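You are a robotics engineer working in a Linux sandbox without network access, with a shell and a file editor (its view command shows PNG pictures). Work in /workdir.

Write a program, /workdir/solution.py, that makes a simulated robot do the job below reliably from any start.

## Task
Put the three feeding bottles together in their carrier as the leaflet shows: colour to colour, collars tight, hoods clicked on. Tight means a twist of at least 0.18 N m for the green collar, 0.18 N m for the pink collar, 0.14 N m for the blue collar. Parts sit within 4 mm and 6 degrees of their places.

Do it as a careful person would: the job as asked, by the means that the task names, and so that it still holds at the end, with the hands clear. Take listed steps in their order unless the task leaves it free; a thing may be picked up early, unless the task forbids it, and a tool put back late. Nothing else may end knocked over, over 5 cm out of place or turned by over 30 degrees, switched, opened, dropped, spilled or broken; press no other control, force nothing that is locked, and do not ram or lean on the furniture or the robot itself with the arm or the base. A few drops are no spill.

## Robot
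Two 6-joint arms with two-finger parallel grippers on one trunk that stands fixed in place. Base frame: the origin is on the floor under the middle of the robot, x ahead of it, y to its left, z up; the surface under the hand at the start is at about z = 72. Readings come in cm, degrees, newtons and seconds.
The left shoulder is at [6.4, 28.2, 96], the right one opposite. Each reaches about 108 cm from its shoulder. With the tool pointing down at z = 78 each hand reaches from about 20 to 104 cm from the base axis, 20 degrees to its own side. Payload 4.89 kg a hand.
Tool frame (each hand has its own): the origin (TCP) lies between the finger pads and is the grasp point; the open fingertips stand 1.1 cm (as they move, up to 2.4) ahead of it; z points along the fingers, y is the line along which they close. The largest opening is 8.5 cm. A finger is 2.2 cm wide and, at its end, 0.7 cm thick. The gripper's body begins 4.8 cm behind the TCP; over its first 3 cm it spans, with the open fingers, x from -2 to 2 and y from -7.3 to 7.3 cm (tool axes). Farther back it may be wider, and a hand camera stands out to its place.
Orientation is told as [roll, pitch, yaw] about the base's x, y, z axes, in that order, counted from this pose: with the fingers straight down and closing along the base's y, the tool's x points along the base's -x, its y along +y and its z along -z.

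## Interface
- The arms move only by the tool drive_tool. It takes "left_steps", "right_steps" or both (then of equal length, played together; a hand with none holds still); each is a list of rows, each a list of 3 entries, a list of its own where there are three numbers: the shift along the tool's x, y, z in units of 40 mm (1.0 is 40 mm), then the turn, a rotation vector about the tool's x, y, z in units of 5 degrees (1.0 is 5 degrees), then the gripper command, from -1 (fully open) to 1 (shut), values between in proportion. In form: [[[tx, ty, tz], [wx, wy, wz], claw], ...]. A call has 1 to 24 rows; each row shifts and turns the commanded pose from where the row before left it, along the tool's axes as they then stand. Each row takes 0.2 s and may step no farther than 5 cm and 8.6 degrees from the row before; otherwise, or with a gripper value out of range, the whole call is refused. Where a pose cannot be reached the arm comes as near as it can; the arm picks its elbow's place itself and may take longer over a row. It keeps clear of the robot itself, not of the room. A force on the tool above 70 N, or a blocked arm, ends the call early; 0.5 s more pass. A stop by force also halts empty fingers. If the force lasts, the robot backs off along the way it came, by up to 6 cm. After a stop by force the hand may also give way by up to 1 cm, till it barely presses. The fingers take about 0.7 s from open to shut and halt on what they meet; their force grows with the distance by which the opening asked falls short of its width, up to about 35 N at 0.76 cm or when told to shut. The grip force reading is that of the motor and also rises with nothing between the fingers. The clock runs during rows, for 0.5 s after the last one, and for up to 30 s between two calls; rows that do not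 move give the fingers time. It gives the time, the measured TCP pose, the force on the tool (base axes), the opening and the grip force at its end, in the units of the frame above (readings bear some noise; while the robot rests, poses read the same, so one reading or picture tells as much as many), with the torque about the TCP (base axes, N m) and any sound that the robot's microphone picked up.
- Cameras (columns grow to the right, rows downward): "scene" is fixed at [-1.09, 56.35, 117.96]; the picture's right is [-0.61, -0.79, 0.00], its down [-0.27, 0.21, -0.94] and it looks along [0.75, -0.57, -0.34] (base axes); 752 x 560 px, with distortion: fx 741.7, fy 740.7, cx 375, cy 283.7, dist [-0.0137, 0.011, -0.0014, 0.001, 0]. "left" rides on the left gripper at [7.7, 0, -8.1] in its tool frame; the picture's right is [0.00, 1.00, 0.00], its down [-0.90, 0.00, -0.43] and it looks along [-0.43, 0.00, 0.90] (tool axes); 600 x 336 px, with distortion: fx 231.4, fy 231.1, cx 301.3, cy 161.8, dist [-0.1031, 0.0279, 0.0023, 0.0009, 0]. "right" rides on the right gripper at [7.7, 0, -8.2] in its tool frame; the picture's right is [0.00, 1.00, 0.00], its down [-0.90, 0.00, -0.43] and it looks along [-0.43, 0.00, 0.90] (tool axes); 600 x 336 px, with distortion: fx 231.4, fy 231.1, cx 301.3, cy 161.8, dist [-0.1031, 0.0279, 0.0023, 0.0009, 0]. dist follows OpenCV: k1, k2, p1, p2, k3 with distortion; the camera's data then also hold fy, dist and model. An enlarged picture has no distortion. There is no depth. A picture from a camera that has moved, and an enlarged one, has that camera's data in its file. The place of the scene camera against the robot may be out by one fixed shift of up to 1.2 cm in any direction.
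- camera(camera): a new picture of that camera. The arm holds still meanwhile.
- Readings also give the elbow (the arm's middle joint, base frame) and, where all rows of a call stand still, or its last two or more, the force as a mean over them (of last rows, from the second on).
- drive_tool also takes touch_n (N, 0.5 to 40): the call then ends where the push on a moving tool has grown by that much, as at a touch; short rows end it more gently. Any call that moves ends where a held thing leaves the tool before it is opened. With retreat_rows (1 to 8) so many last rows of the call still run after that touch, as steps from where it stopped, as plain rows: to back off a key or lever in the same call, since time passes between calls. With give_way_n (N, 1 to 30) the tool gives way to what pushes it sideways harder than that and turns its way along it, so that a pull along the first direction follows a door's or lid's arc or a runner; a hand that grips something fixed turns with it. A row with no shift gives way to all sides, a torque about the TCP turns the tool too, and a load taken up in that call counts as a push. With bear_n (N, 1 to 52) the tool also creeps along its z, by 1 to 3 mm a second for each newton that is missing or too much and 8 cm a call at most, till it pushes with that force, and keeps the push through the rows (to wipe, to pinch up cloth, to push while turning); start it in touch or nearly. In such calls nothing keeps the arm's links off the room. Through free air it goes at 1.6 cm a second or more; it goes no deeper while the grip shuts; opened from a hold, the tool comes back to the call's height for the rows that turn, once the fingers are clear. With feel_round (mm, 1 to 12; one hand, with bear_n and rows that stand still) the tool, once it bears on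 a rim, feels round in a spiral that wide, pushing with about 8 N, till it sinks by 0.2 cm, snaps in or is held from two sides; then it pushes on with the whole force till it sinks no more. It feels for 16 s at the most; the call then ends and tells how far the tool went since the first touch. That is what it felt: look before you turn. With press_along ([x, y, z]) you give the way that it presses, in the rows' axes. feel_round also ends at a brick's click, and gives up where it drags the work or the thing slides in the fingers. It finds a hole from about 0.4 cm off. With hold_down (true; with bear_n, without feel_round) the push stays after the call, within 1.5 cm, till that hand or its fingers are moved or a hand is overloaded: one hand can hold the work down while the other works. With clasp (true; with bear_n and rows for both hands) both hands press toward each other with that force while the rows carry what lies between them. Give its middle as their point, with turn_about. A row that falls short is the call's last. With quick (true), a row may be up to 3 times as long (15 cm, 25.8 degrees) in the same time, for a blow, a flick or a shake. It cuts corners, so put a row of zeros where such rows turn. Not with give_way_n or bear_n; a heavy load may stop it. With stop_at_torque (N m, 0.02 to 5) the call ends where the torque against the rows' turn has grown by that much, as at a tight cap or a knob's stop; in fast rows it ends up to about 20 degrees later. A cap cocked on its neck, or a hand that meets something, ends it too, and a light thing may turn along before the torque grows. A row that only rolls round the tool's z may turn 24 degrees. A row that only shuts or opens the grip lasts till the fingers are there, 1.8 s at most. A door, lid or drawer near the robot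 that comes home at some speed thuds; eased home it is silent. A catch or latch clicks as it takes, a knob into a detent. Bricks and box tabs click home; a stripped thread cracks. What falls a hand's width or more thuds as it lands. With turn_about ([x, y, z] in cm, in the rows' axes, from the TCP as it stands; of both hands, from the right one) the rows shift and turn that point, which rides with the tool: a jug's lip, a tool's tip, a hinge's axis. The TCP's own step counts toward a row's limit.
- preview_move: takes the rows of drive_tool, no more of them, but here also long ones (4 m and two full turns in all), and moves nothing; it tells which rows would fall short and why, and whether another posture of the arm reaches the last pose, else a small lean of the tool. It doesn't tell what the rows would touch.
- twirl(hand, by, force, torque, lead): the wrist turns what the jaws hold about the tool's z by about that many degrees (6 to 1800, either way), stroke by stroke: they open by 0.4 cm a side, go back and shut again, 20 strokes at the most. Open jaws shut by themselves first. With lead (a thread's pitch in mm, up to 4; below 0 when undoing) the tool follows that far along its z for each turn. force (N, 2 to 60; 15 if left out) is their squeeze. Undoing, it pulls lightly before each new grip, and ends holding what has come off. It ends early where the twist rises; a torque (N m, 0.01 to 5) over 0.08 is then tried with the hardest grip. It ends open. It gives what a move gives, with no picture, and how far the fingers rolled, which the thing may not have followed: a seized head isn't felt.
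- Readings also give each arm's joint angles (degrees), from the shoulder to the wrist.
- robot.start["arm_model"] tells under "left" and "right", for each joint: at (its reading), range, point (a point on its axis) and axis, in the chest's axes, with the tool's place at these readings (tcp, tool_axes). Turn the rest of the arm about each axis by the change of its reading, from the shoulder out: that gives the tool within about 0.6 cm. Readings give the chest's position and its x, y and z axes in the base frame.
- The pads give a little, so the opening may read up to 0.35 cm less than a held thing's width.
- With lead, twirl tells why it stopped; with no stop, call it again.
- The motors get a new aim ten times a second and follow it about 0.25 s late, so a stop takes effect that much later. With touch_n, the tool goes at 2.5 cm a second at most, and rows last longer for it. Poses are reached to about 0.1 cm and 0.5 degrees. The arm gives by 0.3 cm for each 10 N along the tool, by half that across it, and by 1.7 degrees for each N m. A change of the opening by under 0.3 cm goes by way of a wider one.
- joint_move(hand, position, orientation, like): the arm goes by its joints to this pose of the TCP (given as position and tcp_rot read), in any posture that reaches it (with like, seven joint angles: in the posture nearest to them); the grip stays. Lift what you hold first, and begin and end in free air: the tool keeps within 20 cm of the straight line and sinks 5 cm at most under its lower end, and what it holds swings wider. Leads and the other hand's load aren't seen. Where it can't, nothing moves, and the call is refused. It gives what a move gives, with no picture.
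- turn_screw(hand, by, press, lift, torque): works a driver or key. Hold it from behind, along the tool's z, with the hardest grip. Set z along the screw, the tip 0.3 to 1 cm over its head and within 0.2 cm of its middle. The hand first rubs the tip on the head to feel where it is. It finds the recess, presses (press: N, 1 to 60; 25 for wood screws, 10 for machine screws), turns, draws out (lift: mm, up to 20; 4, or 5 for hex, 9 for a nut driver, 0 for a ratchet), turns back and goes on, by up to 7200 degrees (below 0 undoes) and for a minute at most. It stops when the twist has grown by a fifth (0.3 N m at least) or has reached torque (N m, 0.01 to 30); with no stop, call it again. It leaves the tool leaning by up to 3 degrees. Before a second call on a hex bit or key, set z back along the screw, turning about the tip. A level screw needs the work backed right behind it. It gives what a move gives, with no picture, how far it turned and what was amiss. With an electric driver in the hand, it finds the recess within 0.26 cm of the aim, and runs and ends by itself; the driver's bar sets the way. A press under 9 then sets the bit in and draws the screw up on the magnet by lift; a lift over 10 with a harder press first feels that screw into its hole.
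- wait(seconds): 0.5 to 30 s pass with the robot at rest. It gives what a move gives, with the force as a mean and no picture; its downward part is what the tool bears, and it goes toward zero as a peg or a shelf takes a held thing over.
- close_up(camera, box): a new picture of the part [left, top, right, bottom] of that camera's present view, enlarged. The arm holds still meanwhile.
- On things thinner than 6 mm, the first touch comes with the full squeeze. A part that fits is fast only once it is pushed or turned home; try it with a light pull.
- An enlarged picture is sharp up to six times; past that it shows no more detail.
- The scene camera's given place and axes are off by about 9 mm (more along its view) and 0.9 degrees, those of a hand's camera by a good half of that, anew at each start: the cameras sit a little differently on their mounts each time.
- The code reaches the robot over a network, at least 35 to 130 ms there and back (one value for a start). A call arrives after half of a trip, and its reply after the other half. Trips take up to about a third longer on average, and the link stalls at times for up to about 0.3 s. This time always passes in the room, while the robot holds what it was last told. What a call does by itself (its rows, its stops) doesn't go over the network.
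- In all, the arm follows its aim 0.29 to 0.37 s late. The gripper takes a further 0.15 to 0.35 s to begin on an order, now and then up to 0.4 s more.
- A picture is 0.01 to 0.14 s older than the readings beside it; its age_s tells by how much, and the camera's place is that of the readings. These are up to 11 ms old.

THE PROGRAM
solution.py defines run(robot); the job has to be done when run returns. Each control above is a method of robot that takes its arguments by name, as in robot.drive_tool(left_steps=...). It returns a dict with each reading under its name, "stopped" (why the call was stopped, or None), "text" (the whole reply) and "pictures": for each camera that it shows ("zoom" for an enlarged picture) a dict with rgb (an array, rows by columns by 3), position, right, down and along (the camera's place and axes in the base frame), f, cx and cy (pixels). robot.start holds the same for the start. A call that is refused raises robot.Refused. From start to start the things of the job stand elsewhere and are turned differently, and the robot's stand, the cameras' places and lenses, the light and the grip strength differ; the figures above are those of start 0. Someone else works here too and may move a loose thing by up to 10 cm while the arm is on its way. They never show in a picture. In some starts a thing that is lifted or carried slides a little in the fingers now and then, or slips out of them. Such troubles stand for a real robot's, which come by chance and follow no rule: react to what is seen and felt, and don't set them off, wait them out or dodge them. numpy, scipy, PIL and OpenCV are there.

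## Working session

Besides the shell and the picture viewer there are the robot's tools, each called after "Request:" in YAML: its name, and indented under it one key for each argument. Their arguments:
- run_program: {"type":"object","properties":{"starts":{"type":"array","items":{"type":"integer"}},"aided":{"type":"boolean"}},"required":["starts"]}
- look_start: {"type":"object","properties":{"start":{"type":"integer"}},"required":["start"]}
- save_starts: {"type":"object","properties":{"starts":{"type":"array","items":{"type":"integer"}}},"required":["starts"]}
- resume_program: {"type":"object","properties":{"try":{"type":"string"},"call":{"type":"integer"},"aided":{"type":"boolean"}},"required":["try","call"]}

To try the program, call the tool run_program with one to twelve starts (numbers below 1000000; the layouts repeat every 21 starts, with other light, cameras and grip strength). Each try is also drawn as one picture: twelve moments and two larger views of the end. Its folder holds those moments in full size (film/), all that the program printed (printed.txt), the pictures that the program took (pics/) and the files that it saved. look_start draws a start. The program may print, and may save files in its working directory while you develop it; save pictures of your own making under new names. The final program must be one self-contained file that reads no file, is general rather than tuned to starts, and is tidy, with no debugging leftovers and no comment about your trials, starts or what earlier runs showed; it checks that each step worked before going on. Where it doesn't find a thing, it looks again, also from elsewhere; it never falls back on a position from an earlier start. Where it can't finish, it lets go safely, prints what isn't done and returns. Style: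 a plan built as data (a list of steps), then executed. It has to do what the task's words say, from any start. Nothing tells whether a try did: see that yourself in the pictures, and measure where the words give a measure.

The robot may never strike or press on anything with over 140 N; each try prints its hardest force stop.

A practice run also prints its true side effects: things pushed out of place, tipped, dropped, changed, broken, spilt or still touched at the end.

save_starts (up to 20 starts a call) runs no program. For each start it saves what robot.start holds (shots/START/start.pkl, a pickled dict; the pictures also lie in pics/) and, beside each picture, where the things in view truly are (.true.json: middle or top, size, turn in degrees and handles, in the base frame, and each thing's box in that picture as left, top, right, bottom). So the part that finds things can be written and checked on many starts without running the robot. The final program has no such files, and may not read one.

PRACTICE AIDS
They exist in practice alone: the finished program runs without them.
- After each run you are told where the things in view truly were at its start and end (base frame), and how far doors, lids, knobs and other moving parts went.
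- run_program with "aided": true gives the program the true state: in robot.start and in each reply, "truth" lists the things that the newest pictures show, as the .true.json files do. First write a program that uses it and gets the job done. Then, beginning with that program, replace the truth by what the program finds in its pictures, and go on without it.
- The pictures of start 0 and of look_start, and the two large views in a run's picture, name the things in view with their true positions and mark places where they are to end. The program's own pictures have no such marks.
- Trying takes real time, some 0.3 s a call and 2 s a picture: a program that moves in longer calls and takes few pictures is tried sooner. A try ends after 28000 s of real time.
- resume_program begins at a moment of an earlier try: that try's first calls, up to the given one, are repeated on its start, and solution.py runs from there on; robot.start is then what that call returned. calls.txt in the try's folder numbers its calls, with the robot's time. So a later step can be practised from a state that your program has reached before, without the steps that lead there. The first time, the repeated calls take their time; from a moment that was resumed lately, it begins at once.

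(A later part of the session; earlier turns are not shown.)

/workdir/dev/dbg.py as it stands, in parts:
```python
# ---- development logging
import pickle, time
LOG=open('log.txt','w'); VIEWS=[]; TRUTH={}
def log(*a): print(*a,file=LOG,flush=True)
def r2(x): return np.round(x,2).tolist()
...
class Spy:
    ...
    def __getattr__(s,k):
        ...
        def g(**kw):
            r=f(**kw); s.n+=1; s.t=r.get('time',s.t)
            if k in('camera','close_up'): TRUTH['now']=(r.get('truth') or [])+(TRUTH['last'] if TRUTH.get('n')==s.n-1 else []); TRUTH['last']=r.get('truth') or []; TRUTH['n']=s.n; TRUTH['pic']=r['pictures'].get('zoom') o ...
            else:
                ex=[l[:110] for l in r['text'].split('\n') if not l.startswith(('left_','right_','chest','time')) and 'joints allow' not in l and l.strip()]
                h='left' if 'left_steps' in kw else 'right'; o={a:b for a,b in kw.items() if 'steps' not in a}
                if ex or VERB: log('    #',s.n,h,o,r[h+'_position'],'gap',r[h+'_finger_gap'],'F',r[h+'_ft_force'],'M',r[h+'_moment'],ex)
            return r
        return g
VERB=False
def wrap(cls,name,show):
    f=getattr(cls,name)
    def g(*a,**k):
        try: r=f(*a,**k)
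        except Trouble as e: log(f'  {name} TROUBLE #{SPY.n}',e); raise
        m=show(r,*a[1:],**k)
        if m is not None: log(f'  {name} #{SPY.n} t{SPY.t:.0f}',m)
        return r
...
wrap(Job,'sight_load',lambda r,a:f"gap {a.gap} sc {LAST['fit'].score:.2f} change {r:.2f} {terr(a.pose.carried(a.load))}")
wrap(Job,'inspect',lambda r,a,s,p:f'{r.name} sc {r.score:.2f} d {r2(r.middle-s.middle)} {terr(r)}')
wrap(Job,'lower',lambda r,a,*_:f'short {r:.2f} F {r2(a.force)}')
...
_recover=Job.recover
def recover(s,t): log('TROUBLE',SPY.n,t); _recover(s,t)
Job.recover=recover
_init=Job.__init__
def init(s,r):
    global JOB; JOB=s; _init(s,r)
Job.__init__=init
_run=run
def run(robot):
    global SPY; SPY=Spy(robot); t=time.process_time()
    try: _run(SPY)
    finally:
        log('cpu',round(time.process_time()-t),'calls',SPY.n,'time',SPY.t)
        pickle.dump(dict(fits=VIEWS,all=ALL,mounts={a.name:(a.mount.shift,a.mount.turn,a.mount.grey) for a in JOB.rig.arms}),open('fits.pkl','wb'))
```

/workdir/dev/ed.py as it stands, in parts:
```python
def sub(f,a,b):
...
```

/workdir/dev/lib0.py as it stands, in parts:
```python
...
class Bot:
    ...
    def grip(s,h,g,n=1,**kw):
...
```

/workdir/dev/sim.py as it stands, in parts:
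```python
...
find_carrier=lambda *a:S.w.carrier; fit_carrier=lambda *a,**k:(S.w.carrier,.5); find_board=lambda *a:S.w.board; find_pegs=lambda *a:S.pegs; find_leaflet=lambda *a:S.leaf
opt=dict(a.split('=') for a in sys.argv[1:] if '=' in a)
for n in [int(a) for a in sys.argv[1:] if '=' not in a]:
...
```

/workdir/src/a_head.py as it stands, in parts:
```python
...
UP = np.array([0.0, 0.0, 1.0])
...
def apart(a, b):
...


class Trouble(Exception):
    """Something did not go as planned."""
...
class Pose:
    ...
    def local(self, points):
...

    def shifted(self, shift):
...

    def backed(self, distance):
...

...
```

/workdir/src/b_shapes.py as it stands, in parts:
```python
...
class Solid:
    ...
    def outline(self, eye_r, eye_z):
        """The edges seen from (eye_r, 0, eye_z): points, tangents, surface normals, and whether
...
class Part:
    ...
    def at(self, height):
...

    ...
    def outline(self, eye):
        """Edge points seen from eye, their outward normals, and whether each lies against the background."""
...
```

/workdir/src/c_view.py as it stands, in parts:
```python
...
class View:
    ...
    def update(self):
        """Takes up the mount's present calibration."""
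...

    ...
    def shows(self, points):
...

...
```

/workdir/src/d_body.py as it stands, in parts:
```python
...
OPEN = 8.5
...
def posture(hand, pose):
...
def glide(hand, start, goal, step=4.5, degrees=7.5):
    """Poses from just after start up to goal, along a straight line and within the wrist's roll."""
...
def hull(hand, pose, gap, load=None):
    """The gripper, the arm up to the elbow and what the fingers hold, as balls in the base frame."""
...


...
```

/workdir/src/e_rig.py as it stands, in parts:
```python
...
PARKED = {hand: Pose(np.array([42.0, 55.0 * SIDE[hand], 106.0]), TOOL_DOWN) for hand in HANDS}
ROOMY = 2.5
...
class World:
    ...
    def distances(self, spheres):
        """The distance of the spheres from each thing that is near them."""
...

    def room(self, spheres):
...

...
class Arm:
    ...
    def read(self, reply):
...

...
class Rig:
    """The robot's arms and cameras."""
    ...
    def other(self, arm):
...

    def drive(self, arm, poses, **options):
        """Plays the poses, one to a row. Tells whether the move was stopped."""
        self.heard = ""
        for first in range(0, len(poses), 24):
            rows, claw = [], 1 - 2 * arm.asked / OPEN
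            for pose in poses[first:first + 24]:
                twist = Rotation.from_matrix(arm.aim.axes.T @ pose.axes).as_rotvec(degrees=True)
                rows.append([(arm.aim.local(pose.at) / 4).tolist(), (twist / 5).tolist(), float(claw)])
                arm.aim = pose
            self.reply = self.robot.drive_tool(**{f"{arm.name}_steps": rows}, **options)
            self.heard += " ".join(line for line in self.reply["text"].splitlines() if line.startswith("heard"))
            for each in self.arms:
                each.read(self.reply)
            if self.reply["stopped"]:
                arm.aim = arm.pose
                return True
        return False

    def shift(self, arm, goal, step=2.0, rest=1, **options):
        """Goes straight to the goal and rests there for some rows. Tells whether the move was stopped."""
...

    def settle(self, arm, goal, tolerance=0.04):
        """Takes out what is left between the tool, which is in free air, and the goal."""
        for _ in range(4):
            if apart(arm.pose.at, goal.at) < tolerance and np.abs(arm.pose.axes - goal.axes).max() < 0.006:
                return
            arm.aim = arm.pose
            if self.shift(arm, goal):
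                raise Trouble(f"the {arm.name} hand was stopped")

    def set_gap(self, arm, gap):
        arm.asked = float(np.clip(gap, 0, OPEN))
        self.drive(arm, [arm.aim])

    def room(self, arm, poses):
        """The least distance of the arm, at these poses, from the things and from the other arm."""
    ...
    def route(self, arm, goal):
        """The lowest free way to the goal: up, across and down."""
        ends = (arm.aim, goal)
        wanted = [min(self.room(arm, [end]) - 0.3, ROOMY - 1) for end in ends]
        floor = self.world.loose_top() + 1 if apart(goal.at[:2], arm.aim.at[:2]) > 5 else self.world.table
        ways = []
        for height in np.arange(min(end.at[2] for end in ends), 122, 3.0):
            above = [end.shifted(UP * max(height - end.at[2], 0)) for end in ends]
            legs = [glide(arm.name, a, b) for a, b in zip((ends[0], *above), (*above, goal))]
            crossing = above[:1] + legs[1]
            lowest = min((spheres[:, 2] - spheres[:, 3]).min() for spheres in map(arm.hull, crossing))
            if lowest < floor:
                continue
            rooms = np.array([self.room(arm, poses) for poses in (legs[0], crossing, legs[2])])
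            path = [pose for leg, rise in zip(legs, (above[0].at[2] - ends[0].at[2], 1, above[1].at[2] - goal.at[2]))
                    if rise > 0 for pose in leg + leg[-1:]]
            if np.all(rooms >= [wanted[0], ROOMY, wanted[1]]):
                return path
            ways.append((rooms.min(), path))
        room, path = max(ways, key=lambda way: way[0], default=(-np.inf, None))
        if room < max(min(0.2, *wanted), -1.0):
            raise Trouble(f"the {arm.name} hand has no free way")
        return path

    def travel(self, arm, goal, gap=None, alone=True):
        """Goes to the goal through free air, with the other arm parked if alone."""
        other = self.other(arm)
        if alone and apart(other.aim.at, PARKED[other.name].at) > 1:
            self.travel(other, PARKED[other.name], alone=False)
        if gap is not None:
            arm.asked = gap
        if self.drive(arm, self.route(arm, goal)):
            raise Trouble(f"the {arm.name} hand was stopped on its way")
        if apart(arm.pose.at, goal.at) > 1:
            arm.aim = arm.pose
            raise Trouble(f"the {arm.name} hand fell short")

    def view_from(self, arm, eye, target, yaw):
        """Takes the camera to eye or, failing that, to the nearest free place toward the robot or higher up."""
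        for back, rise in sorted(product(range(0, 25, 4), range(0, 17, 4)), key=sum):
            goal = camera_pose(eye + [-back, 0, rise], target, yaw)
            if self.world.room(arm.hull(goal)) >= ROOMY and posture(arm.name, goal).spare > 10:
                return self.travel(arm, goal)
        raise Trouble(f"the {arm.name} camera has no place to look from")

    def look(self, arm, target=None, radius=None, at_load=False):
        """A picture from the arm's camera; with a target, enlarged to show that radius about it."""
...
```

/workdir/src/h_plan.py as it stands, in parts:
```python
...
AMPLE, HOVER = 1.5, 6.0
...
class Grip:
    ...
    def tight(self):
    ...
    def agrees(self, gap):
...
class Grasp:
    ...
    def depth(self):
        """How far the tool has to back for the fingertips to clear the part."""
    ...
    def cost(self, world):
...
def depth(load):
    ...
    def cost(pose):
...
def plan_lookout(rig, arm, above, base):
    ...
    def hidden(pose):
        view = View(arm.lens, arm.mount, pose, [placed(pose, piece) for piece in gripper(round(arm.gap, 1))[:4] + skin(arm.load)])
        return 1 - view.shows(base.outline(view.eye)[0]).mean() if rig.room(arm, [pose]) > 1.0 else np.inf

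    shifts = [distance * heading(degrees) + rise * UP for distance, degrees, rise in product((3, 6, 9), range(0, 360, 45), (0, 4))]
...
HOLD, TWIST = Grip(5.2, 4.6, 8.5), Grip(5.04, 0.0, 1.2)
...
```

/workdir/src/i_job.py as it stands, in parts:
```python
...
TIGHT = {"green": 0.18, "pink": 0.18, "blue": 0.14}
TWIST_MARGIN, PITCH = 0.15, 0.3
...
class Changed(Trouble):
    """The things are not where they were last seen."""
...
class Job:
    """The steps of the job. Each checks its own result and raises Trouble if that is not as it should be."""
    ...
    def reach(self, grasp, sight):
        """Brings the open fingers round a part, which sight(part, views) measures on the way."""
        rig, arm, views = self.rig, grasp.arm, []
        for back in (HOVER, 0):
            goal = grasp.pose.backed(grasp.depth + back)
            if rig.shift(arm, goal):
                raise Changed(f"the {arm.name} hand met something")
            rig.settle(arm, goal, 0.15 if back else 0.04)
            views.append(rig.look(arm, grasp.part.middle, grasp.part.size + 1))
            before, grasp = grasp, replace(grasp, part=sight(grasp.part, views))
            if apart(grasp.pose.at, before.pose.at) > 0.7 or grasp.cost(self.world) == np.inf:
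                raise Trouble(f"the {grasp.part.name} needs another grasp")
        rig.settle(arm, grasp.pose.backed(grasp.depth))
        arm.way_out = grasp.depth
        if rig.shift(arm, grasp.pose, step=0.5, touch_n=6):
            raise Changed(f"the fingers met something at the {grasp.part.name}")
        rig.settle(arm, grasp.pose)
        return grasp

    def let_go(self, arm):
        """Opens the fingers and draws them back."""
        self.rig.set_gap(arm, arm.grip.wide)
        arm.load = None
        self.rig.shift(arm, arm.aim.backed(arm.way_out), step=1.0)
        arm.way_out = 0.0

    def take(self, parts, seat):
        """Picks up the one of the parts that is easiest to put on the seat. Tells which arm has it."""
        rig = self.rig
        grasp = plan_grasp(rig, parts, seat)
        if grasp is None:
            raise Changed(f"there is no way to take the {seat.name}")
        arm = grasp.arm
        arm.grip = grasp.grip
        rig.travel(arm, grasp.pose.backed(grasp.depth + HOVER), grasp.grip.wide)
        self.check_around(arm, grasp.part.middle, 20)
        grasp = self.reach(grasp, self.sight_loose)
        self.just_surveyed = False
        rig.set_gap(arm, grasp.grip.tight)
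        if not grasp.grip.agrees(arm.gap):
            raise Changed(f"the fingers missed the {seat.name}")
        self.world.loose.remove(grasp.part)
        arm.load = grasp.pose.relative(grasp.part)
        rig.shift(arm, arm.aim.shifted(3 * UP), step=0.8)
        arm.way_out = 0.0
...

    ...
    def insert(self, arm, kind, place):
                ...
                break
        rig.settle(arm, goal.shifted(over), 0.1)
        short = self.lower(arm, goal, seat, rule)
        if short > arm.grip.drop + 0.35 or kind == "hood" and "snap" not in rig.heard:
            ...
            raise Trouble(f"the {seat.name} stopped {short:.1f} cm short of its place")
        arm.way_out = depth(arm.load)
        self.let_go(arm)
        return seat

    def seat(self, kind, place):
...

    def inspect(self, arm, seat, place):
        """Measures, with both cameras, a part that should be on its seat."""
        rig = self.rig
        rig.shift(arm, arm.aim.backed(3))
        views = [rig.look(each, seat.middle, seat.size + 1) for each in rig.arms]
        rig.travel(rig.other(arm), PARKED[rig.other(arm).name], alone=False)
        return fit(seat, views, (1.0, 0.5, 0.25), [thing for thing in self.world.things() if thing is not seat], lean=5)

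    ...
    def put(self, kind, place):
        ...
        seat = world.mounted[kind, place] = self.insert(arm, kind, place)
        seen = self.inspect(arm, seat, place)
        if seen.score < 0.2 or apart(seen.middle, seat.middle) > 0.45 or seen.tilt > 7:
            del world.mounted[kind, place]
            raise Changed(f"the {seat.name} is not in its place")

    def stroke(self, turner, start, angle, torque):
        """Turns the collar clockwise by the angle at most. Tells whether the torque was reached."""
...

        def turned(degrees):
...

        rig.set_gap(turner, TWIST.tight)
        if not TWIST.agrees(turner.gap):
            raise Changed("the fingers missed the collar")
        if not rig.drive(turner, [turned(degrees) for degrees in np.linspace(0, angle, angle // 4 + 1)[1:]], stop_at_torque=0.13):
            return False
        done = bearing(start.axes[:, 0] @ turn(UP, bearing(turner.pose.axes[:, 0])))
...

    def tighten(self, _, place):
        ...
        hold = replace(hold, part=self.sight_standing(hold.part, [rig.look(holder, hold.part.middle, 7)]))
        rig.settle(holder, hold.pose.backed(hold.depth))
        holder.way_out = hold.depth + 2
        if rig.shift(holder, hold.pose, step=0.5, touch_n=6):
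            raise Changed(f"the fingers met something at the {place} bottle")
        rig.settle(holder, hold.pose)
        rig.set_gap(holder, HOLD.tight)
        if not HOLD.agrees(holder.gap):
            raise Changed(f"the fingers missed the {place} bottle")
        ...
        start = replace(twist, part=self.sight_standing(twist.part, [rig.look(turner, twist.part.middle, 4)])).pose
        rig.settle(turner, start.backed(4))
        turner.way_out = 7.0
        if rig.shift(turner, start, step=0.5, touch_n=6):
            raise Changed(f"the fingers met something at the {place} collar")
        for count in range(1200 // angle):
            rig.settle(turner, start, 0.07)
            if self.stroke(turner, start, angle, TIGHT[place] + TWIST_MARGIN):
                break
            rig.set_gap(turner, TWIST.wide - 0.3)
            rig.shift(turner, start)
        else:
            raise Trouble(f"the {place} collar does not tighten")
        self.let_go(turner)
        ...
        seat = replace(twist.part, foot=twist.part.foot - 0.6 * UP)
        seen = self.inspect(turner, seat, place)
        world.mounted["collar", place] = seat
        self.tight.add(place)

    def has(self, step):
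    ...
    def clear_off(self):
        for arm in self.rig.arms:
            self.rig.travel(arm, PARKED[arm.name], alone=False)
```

```bash
cd /workdir && grep -rh "joints allow" runs/*/printed.txt runs/*/log.txt 2>/dev/null | cut -c1-300 | sort | uniq -c | sort -rn | head -5; export OMP_NUM_THREADS=1; cat > dev/t5.py <<'E'
import pickle,numpy as np
D=pickle.load(open('runs/017_start0/fits.pkl','rb'))
for r in D['all']:
    if 878<=r['n']<=903: print(r['n'],r['hand'],r['pose'][0].round(1),r['pose'][1][:,2].round(2),r['pose'][1][:,0].round(2))
E
python3 dev/t5.py; cat dev/mk.sh dev/ed.py dev/ls.sh dev/lg.sh; cat dev/vis.py | head -40
```

```text
    144 right joints allow a turn about the tool's z of: [160.0, -180.0]
      1 right joints allow a turn about the tool's z of: [180.0, -160.0]
      1 move [74 -3 90] n=7 rt=0.9 | t 11.6 [73.92, -3.02, 89.97] [-0.1, 0.1, 0.0] F [0.1, -0.3, -0.1] M [0.03, 0.02, 0.0] gap 8.5 0.1  ["right joints allow a turn about the tool's z of: [150.0, -190.0]"]
      1 move [ 60 -25  85] n=7 rt=0.8 | t 13.9 [60.09, -24.84, 84.98] [0.1, -0.1, 0.0] F [-0.3, -0.6, -0.3] M [0.01, -0.01, 0.0] gap 8.5 0.0  ["right joints allow a turn about the tool's z of: [170.0, -180.0]"]
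      1 move [ 60  25 100] n=4 rt=0.6 | t 4.7 [59.96, 24.93, 99.93] [0.0, 0.0, 0.1] F [-0.5, -0.7, 0.7] M [0.0, -0.01, -0.01] gap 4.24 0.0  ["left joints allow a turn about the tool's z of: [170.0, -170.0]"]
878 right [77.4  5.1 93.6] [-0. -0. -1.] [-0.86 -0.5   0.01]
881 left [67.1 17.2 97.7] [ 0.39 -0.65 -0.65] [-0.33  0.56 -0.76]
882 left [67.1 17.2 97.7] [ 0.39 -0.65 -0.65] [-0.33  0.56 -0.76]
883 right [74.4  5.2 93.6] [-0. -0. -1.] [-0.86 -0.5   0.01]
894 left [67.1 17.1 97.7] [ 0.39 -0.65 -0.65] [-0.33  0.56 -0.76]
895 right [74.7  5.2 95.8] [ 0.01  0.   -1.  ] [-0.87 -0.5  -0.01]
899 right [ 59.5 -44.8  86.3] [-0.   -0.01 -1.  ] [-1.  0.  0.]
902 right [ 59.8 -44.5  86. ] [ 0.01  0.   -1.  ] [-1.    0.   -0.01]
#!/bin/bash
# mk.sh [extra files]: solution.py = src/*.py + extras
cd /workdir; cat src/*.py "$@" > solution.py; python -c "import ast;ast.parse(open('solution.py').read())" && wc -l solution.py
def sub(f,a,b):
    f='/workdir/src/'+[x for x in __import__('os').listdir('/workdir/src') if x.startswith(f)][0]
    s=open(f).read(); assert s.count(a)==1,(f,s.count(a),a); open(f,'w').write(s.replace(a,b))
#!/bin/bash
/workdir/dev/lg.sh "$@" | grep -v "TOUCH\|^reach.*lean 0" | awk '/^loose/{l=$0;next} {if(l)print l; l=""; print}'
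#!/bin/bash
# lg.sh run [from-call [to-call]] : compact log
f=$(ls /workdir/runs/$1*/log.txt | head -1)
sed -E "s/\['stopped in row ([0-9]+) \((left|right) hand\): the force on the tool changed.*/TOUCH/; s/sight_//; s/ t[0-9]+ / /; s/, / /g; s/^ +//" $f | awk -v a=${2:-0} -v b=${3:-99999} '{ if (match($0,/#[ ]?[0-9]+/)) n=substr($0,RSTART+1,RLENGTH-1)+0; if (n>=a && n<=b) print }' | cut -c1-200
import glob,pickle,json,sys,time
for f in sorted(glob.glob('/workdir/src/*.py')): exec(compile(open(f).read(),f,'exec'))
def draw(view,parts,scale=1,others=False,gain=0.8):
    im=(255*(view.rgb[...,::-1]/255.)**gain).astype(np.uint8)
    im=cv2.resize(im,None,fx=scale,fy=scale,interpolation=cv2.INTER_CUBIC)
    for p in parts:
        X,n,free=p.outline(view.eye); ok=view.shows(X)
        for (u,v),f,o in zip(view.project(X),free,ok):
            if o: cv2.circle(im,(int(((u+.5)*scale-.5)*16),int(((v+.5)*scale-.5)*16)),16,(0,0,255) if f else (0,255,255),-1,cv2.LINE_AA,4)
    return im
def tile(ims,cols,out='/workdir/dev/o.png'):
    H=max(i.shape[0] for i in ims); W=max(i.shape[1] for i in ims)
    ims=[np.pad(i,((0,H-i.shape[0]),(0,W-i.shape[1]),(0,0))) for i in ims]
    ims+=[ims[0]*0]*(-len(ims)%cols)
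    cv2.imwrite(out,np.vstack([np.hstack(ims[k:k+cols]) for k in range(0,len(ims),cols)]))
np.set_printoptions(precision=3,suppress=True,linewidth=170)
def truth_parts(T):
    out=[]
    for t in T:
        n=t['name']; k={'bottle':'bottle','tube':'tube','teat':'teat','collar':'collar','hood':'hood'}.get(n.split()[-1])
        if not k: continue
        c={'tube':'white','teat':'amber'}.get(k,n.split()[0])
        p=Part(k,c,np.array(t['centre'])-[0,0,SOLIDS[k].height/2]); p.t=t
        if t['tilt']==0: p.foot[2]=t['foot_top_z'][0]
        out.append(p)
    return out
def load_survey(s):
    f=sorted(glob.glob(f'/workdir/runs/01[1-3]_start{s}/survey.pkl'))[-1]; D=pickle.load(open(f,'rb')); M={h:Mount() for h in HANDS}; V=[]
    st=pickle.load(open(f'/workdir/shots/{s}/start.pkl','rb')); off={h:st['pictures'][h]['position']-Arm(h,st).pose.place(CAMERA.at) for h in HANDS}
    for d in D['data']:
        p=dict(d['pic']); p['rgb']=cv2.imdecode(p['rgb'],1); P=Pose(*d['pose']).shifted(-off[d['hand']]); v=View(p,M[d['hand']],P,[placed(P,q) for q in gripper(8.5)[:-4]]); v.tag=d['tag']; v.hand=d['hand']; V.append(v)
    T={(t['name'],tuple(np.round(t['centre']))):t for t in D['truth']}
    for f in glob.glob(f'/workdir/shots/{s}/pics/*.true.json'):
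        for t in json.load(open(f))['things']: T[(t['name'],tuple(np.round(t['centre'])))]=t
    return V,M,list(T.values())
SV=(0,1,2,3,5,6,7,9,13,16)
def load_cal(s):
    V,M,T=load_survey(s); m,at,ax=pickle.load(open('/workdir/dev/mounts.pkl','rb'))[s]
    for h in HANDS: M[h].shift,M[h].turn=m[h]
    for v in V: v.update()
```

```bash
cd /workdir && awk '{t=$2; if($4=="drive_tool") {d=t-p; if(d<1.45) {a++; sa+=d} else if(d<2.5){b++; sb+=d} else {c++; sc+=d}} else {e++; se+=t-p}; p=t} END{print a,sa,b,sb,c,sc,e,se}' runs/017_start0/calls.txt; sed -n 545,642p runs/017_start0/calls.txt | awk '{printf "%s:%.1f%s ", $1, $2-p, substr($4,1,2); p=$2}'; echo; sed -n 72,160p runs/017_start0/calls.txt | awk '{printf "%s:%.1f%s ", $1, $2-p, substr($4,1,2); p=$2}'
```

```text
463 552.5 119 206.1 193 720.4 202 12.9
545:735.4cl 546:4.0dr 547:4.4dr 548:4.3dr 549:0.1cl 550:1.3dr 551:1.2dr 552:1.1dr 553:1.2dr 554:3.3dr 555:1.2dr 556:1.1dr 557:1.1dr 558:1.2dr 559:1.3dr 560:5.0dr 561:0.1cl 562:1.3dr 563:2.6dr 564:1.1dr 565:1.2dr 566:1.1dr 567:1.4dr 568:4.2dr 569:1.4dr 570:2.9dr 571:1.1dr 572:1.6dr 573:4.1dr 574:1.4dr 575:2.9dr 576:1.2dr 577:1.2dr 578:1.1dr 579:1.1dr 580:1.4dr 581:4.2dr 582:1.7dr 583:3.0dr 584:1.1dr 585:1.4dr 586:4.2dr 587:1.3dr 588:3.0dr 589:1.1dr 590:1.2dr 591:1.1dr 592:1.1dr 593:1.4dr 594:4.1dr 595:1.4dr 596:3.0dr 597:1.1dr 598:1.1dr 599:1.2dr 600:1.5dr 601:5.1dr 602:2.3dr 603:2.9dr 604:1.2dr 605:1.3dr 606:4.2dr 607:1.5dr 608:2.9dr 609:1.2dr 610:1.3dr 611:4.2dr 612:1.3dr 613:2.9dr 614:1.2dr 615:1.1dr 616:1.4dr 617:4.1dr 618:1.3dr 619:3.0dr 620:1.1dr 621:1.4dr 622:4.1dr 623:1.4dr 624:2.9dr 625:1.1dr 626:1.4dr 627:1.5dr 628:1.5dr 629:1.6dr 630:1.5dr 631:1.6dr 632:1.5dr 633:1.6dr 634:1.5dr 635:1.8dr 636:2.5dr 637:1.4dr 638:2.5dr 639:1.4dr 640:0.0cl 641:0.1cl 642:4.1dr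 
72:53.4cl 73:24.9dr 74:4.6dr 75:0.0ca 76:2.2dr 77:1.2dr 78:0.1cl 79:1.8dr 80:1.1dr 81:0.1cl 82:1.2dr 83:1.1dr 84:3.8dr 85:1.1dr 86:1.1dr 87:1.2dr 88:1.1dr 89:1.6dr 90:1.7dr 91:3.8dr 92:0.1cl 93:1.5dr 94:4.1dr 95:0.1cl 96:0.1cl 97:0.0cl 98:1.3dr 99:1.1dr 100:1.2dr 101:1.1dr 102:1.2dr 103:1.1dr 104:5.2dr 105:1.3dr 106:2.3dr 107:1.4dr 108:0.0cl 109:0.1cl 110:4.0dr 111:3.2dr 112:0.0ca 113:1.3dr 114:0.0cl 115:1.6dr 116:1.2dr 117:1.1dr 118:1.2dr 119:1.1dr 120:0.1cl 121:3.8dr 122:1.1dr 123:1.1dr 124:1.2dr 125:1.1dr 126:1.6dr 127:1.7dr 128:5.5dr 129:0.0cl 130:1.8dr 131:3.8dr 132:0.1cl 133:0.2cl 134:0.0cl 135:1.2dr 136:1.2dr 137:1.1dr 138:1.2dr 139:1.1dr 140:1.3dr 141:5.1dr 142:1.4dr 143:2.3dr 144:1.3dr 145:0.1cl 146:0.0cl 147:3.8dr 148:4.7dr 149:3.8dr 150:0.0ca 151:1.2dr 152:1.2dr 153:0.0cl 154:1.6dr 155:1.2dr 156:1.1dr 157:1.3dr 158:1.1dr 159:0.1cl 160:3.8dr 
```

```bash
cd /workdir && cat > /tmp/e1.py <<'E'
exec(open('/workdir/dev/ed.py').read())
sub('e','''    def drive(self, arm, poses, **options):
        """Plays the poses, one to a row. Tells whether the move was stopped."""
        self.heard = ""
        for first in range(0, len(poses), 24):
            rows, claw = [], 1 - 2 * arm.asked / OPEN
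            for pose in poses[first:first + 24]:
                twist = Rotation.from_matrix(arm.aim.axes.T @ pose.axes).as_rotvec(degrees=True)
                rows.append([(arm.aim.local(pose.at) / 4).tolist(), (twist / 5).tolist(), float(claw)])
                arm.aim = pose
''','''    def drive(self, arm, aims, **options):
        """Plays the aims, one to a row; each is a pose or an opening. Tells whether the move was stopped."""
        self.heard = ""
        for first in range(0, len(aims), 24):
            rows = []
            for aim in aims[first:first + 24]:
                pose, arm.asked = (aim, arm.asked) if isinstance(aim, Pose) else (arm.aim, float(np.clip(aim, 0, OPEN)))
                twist = Rotation.from_matrix(arm.aim.axes.T @ pose.axes).as_rotvec(degrees=True)
                rows.append([(arm.aim.local(pose.at) / 4).tolist(), (twist / 5).round(9).tolist(), 1 - 2 * arm.asked / OPEN])
                arm.aim = pose
''')
sub('e','''    def settle(self, arm, goal, tolerance=0.04):
        """Takes out what is left between the tool, which is in free air, and the goal."""
        for _ in range(4):
            if apart(arm.pose.at, goal.at) < tolerance and np.abs(arm.pose.axes - goal.axes).max() < 0.006:
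                return
''','''    def settle(self, arm, goal, tolerance=0.06):
        """Takes out what is left between the tool, which is in free air, and the goal."""
        for _ in range(3):
            if apart(arm.pose.at, goal.at) < tolerance and np.abs(arm.pose.axes - goal.axes).max() < tolerance / 6:
                return
''')
sub('e','''    def set_gap(self, arm, gap):
        arm.asked = float(np.clip(gap, 0, OPEN))
        self.drive(arm, [arm.aim])

''','')
sub('e','''        if self.drive(arm, self.route(arm, goal)):
            raise Trouble(f"the {arm.name} hand was stopped on its way")
        if apart(arm.pose.at, goal.at) > 1:
''','''        if self.drive(arm, self.route(arm, goal) + [goal]):
            raise Trouble(f"the {arm.name} hand was stopped on its way")
        self.settle(arm, goal, 0.5)
        if apart(arm.pose.at, goal.at) > 1:
''')
sub('e','''        if alone and apart(other.aim.at, PARKED[other.name].at) > 1:
            self.travel(other, PARKED[other.name], alone=False)
''','''        if alone:
            self.park(other)
''')
sub('e','''        other = self.other(arm)
        if alone:
            self.park(other)
''','''        if alone:
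            self.park(self.other(arm))
''')
sub('e','''    def view_from(self''','''    def park(self, arm):
        if apart(arm.aim.at, PARKED[arm.name].at) > 1:
            self.travel(arm, PARKED[arm.name], alone=False)

    def view_from(self''')
sub('i','''        for back in (HOVER, 0):
            goal = grasp.pose.backed(grasp.depth + back)
            if rig.shift(arm, goal):
                raise Changed(f"the {arm.name} hand met something")
            rig.settle(arm, goal, 0.15 if back else 0.04)
            views.append(rig.look(arm, grasp.part.middle, grasp.part.size + 1))
            before, grasp = grasp, replace(grasp, part=sight(grasp.part, views))
            if apart(grasp.pose.at, before.pose.at) > 0.7 or grasp.cost(self.world) == np.inf:
                raise Trouble(f"the {grasp.part.name} needs another grasp")
        rig.settle(arm, grasp.pose.backed(grasp.depth))
        arm.way_out = grasp.depth
        if rig.shift(arm, grasp.pose, step=0.5, touch_n=6):
            raise Changed(f"the fingers met something at the {grasp.part.name}")
        rig.settle(arm, grasp.pose)
        return grasp
''','''        for _ in range(2):
            views.append(rig.look(arm, grasp.part.middle, grasp.part.size + 1))
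            before, grasp = grasp, replace(grasp, part=sight(grasp.part, views))
            if apart(grasp.pose.at, before.pose.at) > 0.7 or grasp.cost(self.world) == np.inf:
                raise Trouble(f"the {grasp.part.name} needs another grasp")
            arm.aim = arm.pose
            if rig.shift(arm, grasp.pose.backed(grasp.depth), rest=2):
                raise Changed(f"the {arm.name} hand met something")
        arm.way_out = grasp.depth
        if rig.shift(arm, grasp.pose, step=0.5, touch_n=6):
            raise Changed(f"the fingers met something at the {grasp.part.name}")
        rig.settle(arm, grasp.pose, 0.08)
        return grasp
''')
sub('i','''        self.rig.set_gap(arm, arm.grip.wide)
        arm.load = None
        self.rig.shift(arm, arm.aim.backed(arm.way_out), step=1.0)
        arm.way_out = 0.0
''','''        self.rig.drive(arm, [arm.grip.wide])
        arm.load = None
        self.rig.shift(arm, arm.aim.backed(arm.way_out), step=1.0, rest=2)
        arm.way_out = 0.0
''')
sub('i','''        rig.set_gap(arm, grasp.grip.tight)
''','''        rig.drive(arm, [grasp.grip.tight])
''')
sub('i','''        rig.settle(arm, goal.shifted(over), 0.1)
''','''        rig.settle(arm, goal.shifted(over), 0.15)
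''')
sub('i','''        arm.way_out = depth(arm.load)
        self.let_go(arm)
''','''        arm.way_out = depth(arm.load) + 3
        self.let_go(arm)
''')
sub('i','''    def inspect(self, arm, seat, place):
        """Measures, with both cameras, a part that should be on its seat."""
        rig = self.rig
        rig.shift(arm, arm.aim.backed(3))
        views = [rig.look(each, seat.middle, seat.size + 1) for each in rig.arms]
        rig.travel(rig.other(arm), PARKED[rig.other(arm).name], alone=False)
''','''    def inspect(self, seat):
        """Measures, with both cameras, a part that should be on its seat."""
        views = [self.rig.look(arm, seat.middle, seat.size + 1) for arm in self.rig.arms]
''')
sub('i','''        seen = self.inspect(arm, seat, place)
        if seen.score < 0.2 or apart(seen.middle, seat.middle) > 0.45 or seen.tilt > 7:
            del world.mounted[kind, place]
            raise Changed(f"the {seat.name} is not in its place")
''','''        seen = self.inspect(seat)
        if seen.score < 0.2 or apart(seen.middle, seat.middle) > 0.45 or seen.tilt > 7:
            del world.mounted[kind, place]
            raise Changed(f"the {seat.name} is not in its place")
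        self.rig.park(self.rig.other(arm))
''')
sub('i','''        rig.set_gap(turner, TWIST.tight)
        if not TWIST.agrees(turner.gap):
            raise Changed("the fingers missed the collar")
        if not rig.drive(turner, [turned(degrees) for degrees in np.linspace(0, angle, angle // 4 + 1)[1:]], stop_at_torque=0.13):
''','''        if not TWIST.agrees(turner.gap):
            raise Changed("the fingers missed the collar")
        if not rig.drive(turner, [turned(degrees) for degrees in np.linspace(0, angle, angle // 6 + 1)[1:]], stop_at_torque=0.13):
''')
sub('i','''        rig.settle(holder, hold.pose)
        rig.set_gap(holder, HOLD.tight)
''','''        rig.settle(holder, hold.pose)
        rig.drive(holder, [HOLD.tight])
''')
sub('i','''        rig.settle(holder, hold.pose.backed(hold.depth))
''','''        rig.settle(holder, hold.pose.backed(hold.depth), 0.1)
''')
sub('i','''        rig.settle(turner, start.backed(4))
        turner.way_out = 7.0
''','''        rig.settle(turner, start.backed(4), 0.1)
        turner.way_out = 10.0
''')
sub('i','''        for count in range(1200 // angle):
            rig.settle(turner, start, 0.07)
            if self.stroke(turner, start, angle, TIGHT[place] + TWIST_MARGIN):
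                break
            rig.set_gap(turner, TWIST.wide - 0.3)
            rig.shift(turner, start)
        else:
''','''        rig.settle(turner, start)
        rig.drive(turner, [TWIST.tight])
        for _ in range(1200 // angle):
            if self.stroke(turner, start, angle, TIGHT[place] + TWIST_MARGIN):
                break
            rig.drive(turner, [TWIST.wide - 0.3, *glide(turner.name, turner.aim, start), start])
            rig.settle(turner, start, 0.15)
            rig.drive(turner, [TWIST.tight])
        else:
''')
sub('i','''        seen = self.inspect(turner, seat, place)
        world.mounted["collar", place] = seat
        self.tight.add(place)
''','''        seen = self.inspect(seat)
        world.mounted["collar", place] = seat
        self.tight.add(place)
        rig.park(holder)
''')
sub('i','''            self.rig.travel(arm, PARKED[arm.name], alone=False)
''','''            self.rig.park(arm)
''')
E
python3 /tmp/e1.py && grep -n set_gap src/*.py; export OMP_NUM_THREADS=1; python3 dev/sim.py 0 2; python3 dev/sim.py drop=0.01 move=0.1 1 3 5 2>&1 | cut -c1-150
```

```text
All three bottles are put together.
== 0 seated 15 calls 395 t 881 hits {} cpu 21
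All three bottles are put together.
== 2 seated 15 calls 403 t 915 hits {} cpu 23
   sim: put white tube at [77.7  6.7 74.2] tilt 79
Trying to put the tube at the green mark: the white tube cannot be made out between the fingers.
   sim: put amber teat at [58.2 -6.9 75. ] tilt 0
   sim: put amber teat at [72.6 18.8 75. ] tilt 0
Trying to put the teat at the green mark: the amber teat has been moved.
   sim: put amber teat at [68.6 17.6 75. ] tilt 0
   sim: put pink hood at [ 76.  -45.   74.5] tilt 0
   sim: put amber teat at [60.9 -4.9 75. ] tilt 0
Trying to put the teat at the blue mark: the amber teat has left the fingers.
   sim: put green collar at [77.7 12.4 75.5] tilt 90
Trying to put the collar at the green mark: the green collar has left the fingers.
   sim: put blue hood at [ 60.6 -41.9  75.5] tilt 0
   sim: put green hood at [ 75.8 -25.8  75.5] tilt 0
Trying to put the hood at the green mark: the green hood has been moved.
   sim: put green hood at [ 79.5 -30.5  75.5] tilt 0
All three bottles are put together.
== 1 seated 15 calls 484 t 1089 hits {} cpu 23
   sim: put pink bottle at [64.5 -8.9 78.6] tilt 0
Trying to put the bottle at the pink mark: the right hand was stopped on its way.
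   sim: put white tube at [62.5  6.  77.3] tilt 0
Trying to put the tube at the green mark: the left hand was stopped on its way.
   sim: put white tube at [45.7 18.9 77.3] tilt 0
Trying to put the tube at the pink mark: the left hand was stopped on its way.
   sim: put white tube at [61.6 -9.5 77.3] tilt 0
Trying to put the tube at the pink mark: the white tube has left the fingers.
   sim: put amber teat at [ 47.3 -20.3  75. ] tilt 180
Trying to put the teat at the blue mark: the amber teat cannot be made out between the fingers.
Trying to put the teat at the blue mark: there is no way to take the amber teat.
Trying to put the teat at the blue mark: there is no way to take the amber teat.
   sim: put amber teat at [ 41.9 -18.   74.1] tilt 108
Trying to put the teat at the blue mark: there is no way to take the amber teat.
   sim: put green hood at [ 45.8 -46.8  75.5] tilt 0
   sim: put blue hood at [ 62.3 -31.8  75.5] tilt 0
Trying to put the teat at the blue mark: there is no way to take the amber teat.
Not done: put the teat at the blue mark; put the collar at the green mark; put the collar at the pink mark; put the collar at the blue mark; tighten t
== 3 seated 8 calls 271 t 612 hits {} cpu 18
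   sim: put pink bottle at [53.9 -0.4 78.6] tilt 0
Trying to put the bottle at the pink mark: the left hand was stopped on its way.
Trying to put the bottle at the blue mark: the left hand has no free way.
Trying to put the bottle at the blue mark: the left hand has no free way.
Trying to put the bottle at the blue mark: the left hand has no free way.
Trying to put the bottle at the blue mark: the left hand has no free way.
Trying to put the bottle at the blue mark: the left hand has no free way.
Not done: put the bottle at the pink mark; put the bottle at the blue mark; put the tube at the green mark; put the tube at the pink mark; put the tub
== 5 seated 1 calls 60 t 151 hits {} cpu 5
```

```bash
cd /workdir && export OMP_NUM_THREADS=1; sed 's/^opt=dict/_r=Rig.route\ndef rr(s,a,g):\n    try: return _r(s,a,g)\n    except Trouble:\n        print("NOWAY",a.name,a.aim.at.round(1),a.aim.axes[:,2].round(2),g.at.round(1),s.room(a,[a.aim]),s.room(a,[g]),s.other(a).aim.at.round(1),posture(a.name,a.aim).spare,posture(a.name,a.aim).roll,{t.kind:round(d,1) for t,d in s.world.distances(a.hull()).items()}); raise\nRig.route=rr\nopt=dict/' dev/sim.py > /tmp/sim2.py; python3 /tmp/sim2.py drop=0.01 move=0.1 5 2>&1 | cut -c1-250 | head -5
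```

```text
   sim: put pink bottle at [53.9 -0.4 78.6] tilt 0
Trying to put the bottle at the pink mark: the left hand was stopped on its way.
NOWAY left [53.8 10.9 83.6] [-0. -0. -1.] [ 68.7 -20.4  86.3] 1.0250000000000001 2.094941812717255 [ 42. -55. 106.] 39.0204993675199 115.48771864728417 {'trunk': np.float64(24.4), 'table': np.float64(4.1), 'board': np.float64(3.1), 'peg': np.float64(
Trying to put the bottle at the blue mark: the left hand has no free way.
NOWAY left [53.8 10.9 83.6] [-0. -0. -1.] [ 68.7 -20.4  86.3] 1.0250000000000001 2.094941812717255 [ 42. -55. 106.] 39.0204993675199 115.48771864728417 {'trunk': np.float64(24.4), 'table': np.float64(4.1), 'board': np.float64(3.1), 'peg': np.float64(
```

```bash
cd /workdir && export OMP_NUM_THREADS=1; python3 - <<'E' 2>&1 | cut -c1-250 | head -30
import sys
s=open('dev/sim.py').read().replace("opt=dict(a.split","""_r=Rig.route
def rr(s,a,g):
    try: return _r(s,a,g)
    except Trouble:
        print('load',a.load and a.load.name, g.axes[:,2].round(2), posture(a.name,g).roll)
        for h in range(86,122,6):
            above=[e.shifted(UP*max(h-e.at[2],0)) for e in (a.aim,g)]
            legs=[glide(a.name,x,y) for x,y in zip((a.aim,*above),(*above,g))]
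            print(h,[round(s.room(a,l),1) for l in legs],[{t.kind:round(d,1) for t,d in s.world.distances(np.concatenate([a.hull(p) for p in l])).items() if d<1} for l in legs])
        sys.exit()
Rig.route=rr
opt=dict(a.split""")
sys.argv=['x','drop=0.01','move=0.1','5']; exec(s)
E
```

```text
   sim: put pink bottle at [53.9 -0.4 78.6] tilt 0
Trying to put the bottle at the pink mark: the left hand was stopped on its way.
load blue bottle [ 0.  0. -1.] -6.134271392183267
86 [np.float64(1.5), np.float64(-0.4), np.float64(2.1)] [{}, {'bottle': np.float64(-0.2)}, {}]
92 [3.0, np.float64(0.6), np.float64(2.1)] [{}, {'bottle': np.float64(0.7)}, {}]
98 [np.float64(2.6), -inf, np.float64(2.1)] [{}, {}, {}]
104 [3.0, -inf, -inf] [{}, {}, {}]
110 [3.0, -inf, -inf] [{}, {}, {}]
116 [3.0, -inf, -inf] [{}, {}, {}]
```

```bash
cd /workdir && cat > /tmp/e1.py <<'E'
exec(open('/workdir/dev/ed.py').read())
sub('e','''            lowest = min((spheres[:, 2] - spheres[:, 3]).min() for spheres in map(arm.hull, crossing))
            if lowest < floor:
                continue
            rooms''','''            lowest = min((spheres[:, 2] - spheres[:, 3]).min() for spheres in map(arm.hull, crossing))
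            rooms''')
sub('e','''            if np.all(rooms >= [wanted[0], ROOMY, wanted[1]]):
                return path
            ways.append((rooms.min(), path))
        room, path = max(ways, key=lambda way: way[0], default=(-np.inf, None))
        if room < max(min(0.2, *wanted), -1.0):
            raise Trouble(f"the {arm.name} hand has no free way")
        return path
''','''            if lowest >= floor and np.all(rooms >= [wanted[0], ROOMY, wanted[1]]):
                return path
            if rooms.min() >= max(min(0.2, *wanted), -1.0):
                ways.append((rooms.min() + rooms[1] + min(lowest - floor, 0) / 4, path))
        if not ways:
            raise Trouble(f"the {arm.name} hand has no free way")
        return max(ways, key=lambda way: way[0])[1]
''')
sub('h','''        return 1 - view.shows(base.outline(view.eye)[0]).mean() if rig.room(arm, [pose]) > 1.0 else np.inf
''','''        free = rig.room(arm, [pose, pose.shifted(10 * UP)]) > 1.0
        return 1 - view.shows(base.outline(view.eye)[0]).mean() if free else np.inf
''')
s=open('/workdir/dev/dbg.py').read()
s=s.replace("""            r=f(**kw); s.n+=1;""","""            t0=time.time(); r=f(**kw); WALL[k]+=time.time()-t0; s.n+=1;""")
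s=s.replace("VERB=False\n","VERB=False; WALL=Counter(); SET=[]\n")
s=s.replace("'joints allow' not in l","'joints allow a turn' not in l")
s=s.replace("_init=Job.__init__\ndef init(s,r):\n    global JOB; JOB=s; _init(s,r)\n","""_init=Job.__init__
def state(j): return dict(world=j.world,arms=[{k:v for k,v in a.__dict__.items() if k!='lens'} for a in j.rig.arms],job={k:v for k,v in j.__dict__.items() if k not in('world','rig')})
def plain(x,memo):
    if id(x) in memo: return memo[id(x)]
    if isinstance(x,dict): return {k:plain(v,memo) for k,v in x.items()}
    if isinstance(x,(list,tuple)): return type(x)(plain(v,memo) for v in x)
    if type(x).__name__ in('World','Part','Pose','Slab','Dot','Carrier','Mount','Grip'): memo[id(x)]=o={'__c':type(x).__name__}; o['d']=plain(x.__dict__,memo); return o
    return x
def fancy(x,memo):
    if isinstance(x,dict) and '__c' in x:
        if id(x) not in memo: memo[id(x)]=o=object.__new__(globals()[x['__c']]); o.__dict__.update(fancy(x['d'],memo))
        return memo[id(x)]
    if isinstance(x,dict): return {k:fancy(v,memo) for k,v in x.items()}
    if isinstance(x,(list,tuple)): return type(x)(fancy(v,memo) for v in x)
    return x
STATES={}
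def snap():
    STATES[SPY.n]=pickle.loads(pickle.dumps(plain(state(JOB),{})))
def before(name):
    f=getattr(Job,name)
    def g(*a,**k): snap(); log(f'>{name} #{SPY.n}',*[x for x in a[1:] if isinstance(x,str)]); return f(*a,**k)
    g.__name__=name; setattr(Job,name,g); return f,g
_m=dict(before(n) for n in('put','tighten','survey'))
PLAN=[replace(s,action=_m[s.action]) for s in PLAN]
_settle=Rig.settle
def settle(s,arm,goal,*a):
    e=apart(arm.pose.at,goal.at); n=SPY.n; _settle(s,arm,goal,*a); SET.append((__import__('sys')._getframe(1).f_code.co_name,a,round(e,2),round(apart(arm.pose.at,goal.at),2),SPY.n-n))
Rig.settle=settle
def init(s,r):
    global JOB; JOB=s
    if RESUME:
        r.start=dict(r.start,pictures=pickle.load(open('/workdir/shots/0/start.pkl','rb'))['pictures'])
    _init(s,r)
    if RESUME:
        D=pickle.load(open(f'/workdir/runs/{RESUME[0]}/fits.pkl','rb')); S=fancy(D['states'][RESUME[1]],{}); SPY.n=RESUME[1]
        s.world.__dict__.update(S['world'].__dict__); s.__dict__.update(S['job'])
        for a,d,l in zip(s.rig.arms,S['arms'],D['lens']): a.__dict__.update(d); a.lens=l; a.read(r.start)
""")
s=s.replace("pickle.dump(dict(fits=VIEWS,","log('wall',{k:round(v) for k,v in WALL.items()})\n        pickle.dump(dict(states=STATES,lens=[a.lens for a in JOB.rig.arms],settles=SET,fits=VIEWS,")
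s=s.replace("import pickle, time\n","import pickle, time\nRESUME=None\n")
s=s.replace("def recover(s,t): log('TROUBLE',SPY.n,t); _recover(s,t)","def recover(s,t): log(f'TROUBLE #{SPY.n}',t); _recover(s,t)")
s=s.replace("""        try: r=f(*a,**k)
        except Trouble as e: log(f'  {name} TROUBLE #{SPY.n}',e); raise
""","""        r=f(*a,**k)
""")
s=s.replace("wrap(Job,'inspect',lambda r,a,s,p:","wrap(Job,'inspect',lambda r,s:")
open('/workdir/dev/dbg.py','w').write(s)
E
python3 /tmp/e1.py; export OMP_NUM_THREADS=1; python3 dev/sim.py drop=0.01 move=0.1 5 2>&1 | cut -c1-150
cd /tmp && python3 - <<'E' 2>&1 | tail -5
import sys
s=open('/workdir/dev/sim.py').read().replace("opt=dict(a.split","exec(open('/workdir/dev/dbg.py').read().replace('v.rec=','v.rec=0; _='))\nopt=dict(a.split")
sys.argv=['x','3']; exec(s)
import pickle; D=pickle.load(open('/tmp/fits.pkl','rb')); print(list(D['states'])); S=fancy(D['states'][list(D['states'])[5]],{}); print(S['world'].mounted.keys(),S['job'])
E
head -12 /tmp/log.txt | cut -c1-150; cd /workdir; dev/mk.sh dev/dbg.py
```

```text
   sim: put pink bottle at [53.9 -0.4 78.6] tilt 0
Trying to put the bottle at the pink mark: the left hand was stopped on its way.
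   sim: put white tube at [61.4 15.7 77.3] tilt 180
Trying to put the tube at the green mark: the left hand was stopped on its way.
   sim: put white tube at [42.6  2.7 76.4] tilt 0
Trying to put the tube at the pink mark: the right hand was stopped on its way.
   sim: put white tube at [57.9 12.2 74.1] tilt 79
Trying to put the tube at the green mark: the left hand was stopped on its way.
Trying to put the tube at the green mark: there is no way to take the white tube.
Trying to put the tube at the green mark: there is no way to take the white tube.
   sim: put white tube at [67.6 15.7 74.1] tilt 79
   sim: put white tube at [57.5  7.1 77.3] tilt 0
Trying to put the tube at the green mark: the white tube has left the fingers.
Not done: put the tube at the green mark; put the teat at the green mark; put the teat at the pink mark; put the teat at the blue mark; put the collar
== 5 seated 5 calls 197 t 457 hits {} cpu 16
All three bottles are put together.
== 3 seated 15 calls 401 t 902 hits {} cpu 23
[72, 97, 122, 147, 171, 195, 220, 244, 268, 295, 320, 346, 371, 424, 478, 530, 554, 578]
dict_keys([('bottle', 'green'), ('bottle', 'pink'), ('bottle', 'blue'), ('tube', 'green'), ('tube', 'pink')]) {'tight': set(), 'surveyed': True, 'just_surveyed': False}
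  find_parts #72 t49 bo0.50 bo0.50 bo0.50 ho0.50 co0.50 co0.50 ho0.50 co0.50 ho0.50 te0.50 te0.50 tu0.50 tu0.50 tu0.50 te0.50
>put #72 bottle green
  sight_loose #76 t56 green bottle sc 0.40 d [0.0, 0.0, 0.0] 
  sight_loose #78 t57 green bottle sc 0.40 d [0.0, 0.0, 0.0] 
  reach #80 t62 left w5.2 lean 0
  sight_standing #87 t75 grey cup sc 0.50 d [0.0, 0.0, 0.0] 
  sight_load #89 t75 gap 5.149460051222296 sc 0.50 change 0.00 
  lower #92 t81 short 0.00 F [0.8, 0.5, -0.3]
  inspect #96 t85 green bottle sc 0.50 d [0.0, 0.0, 0.0] 
>put #97 bottle pink
  sight_loose #101 t97 pink bottle sc 0.40 d [0.0, 0.0, 0.0] 
  sight_loose #103 t99 pink bottle sc 0.40 d [0.0, 0.0, 0.0] 
1783 solution.py
```

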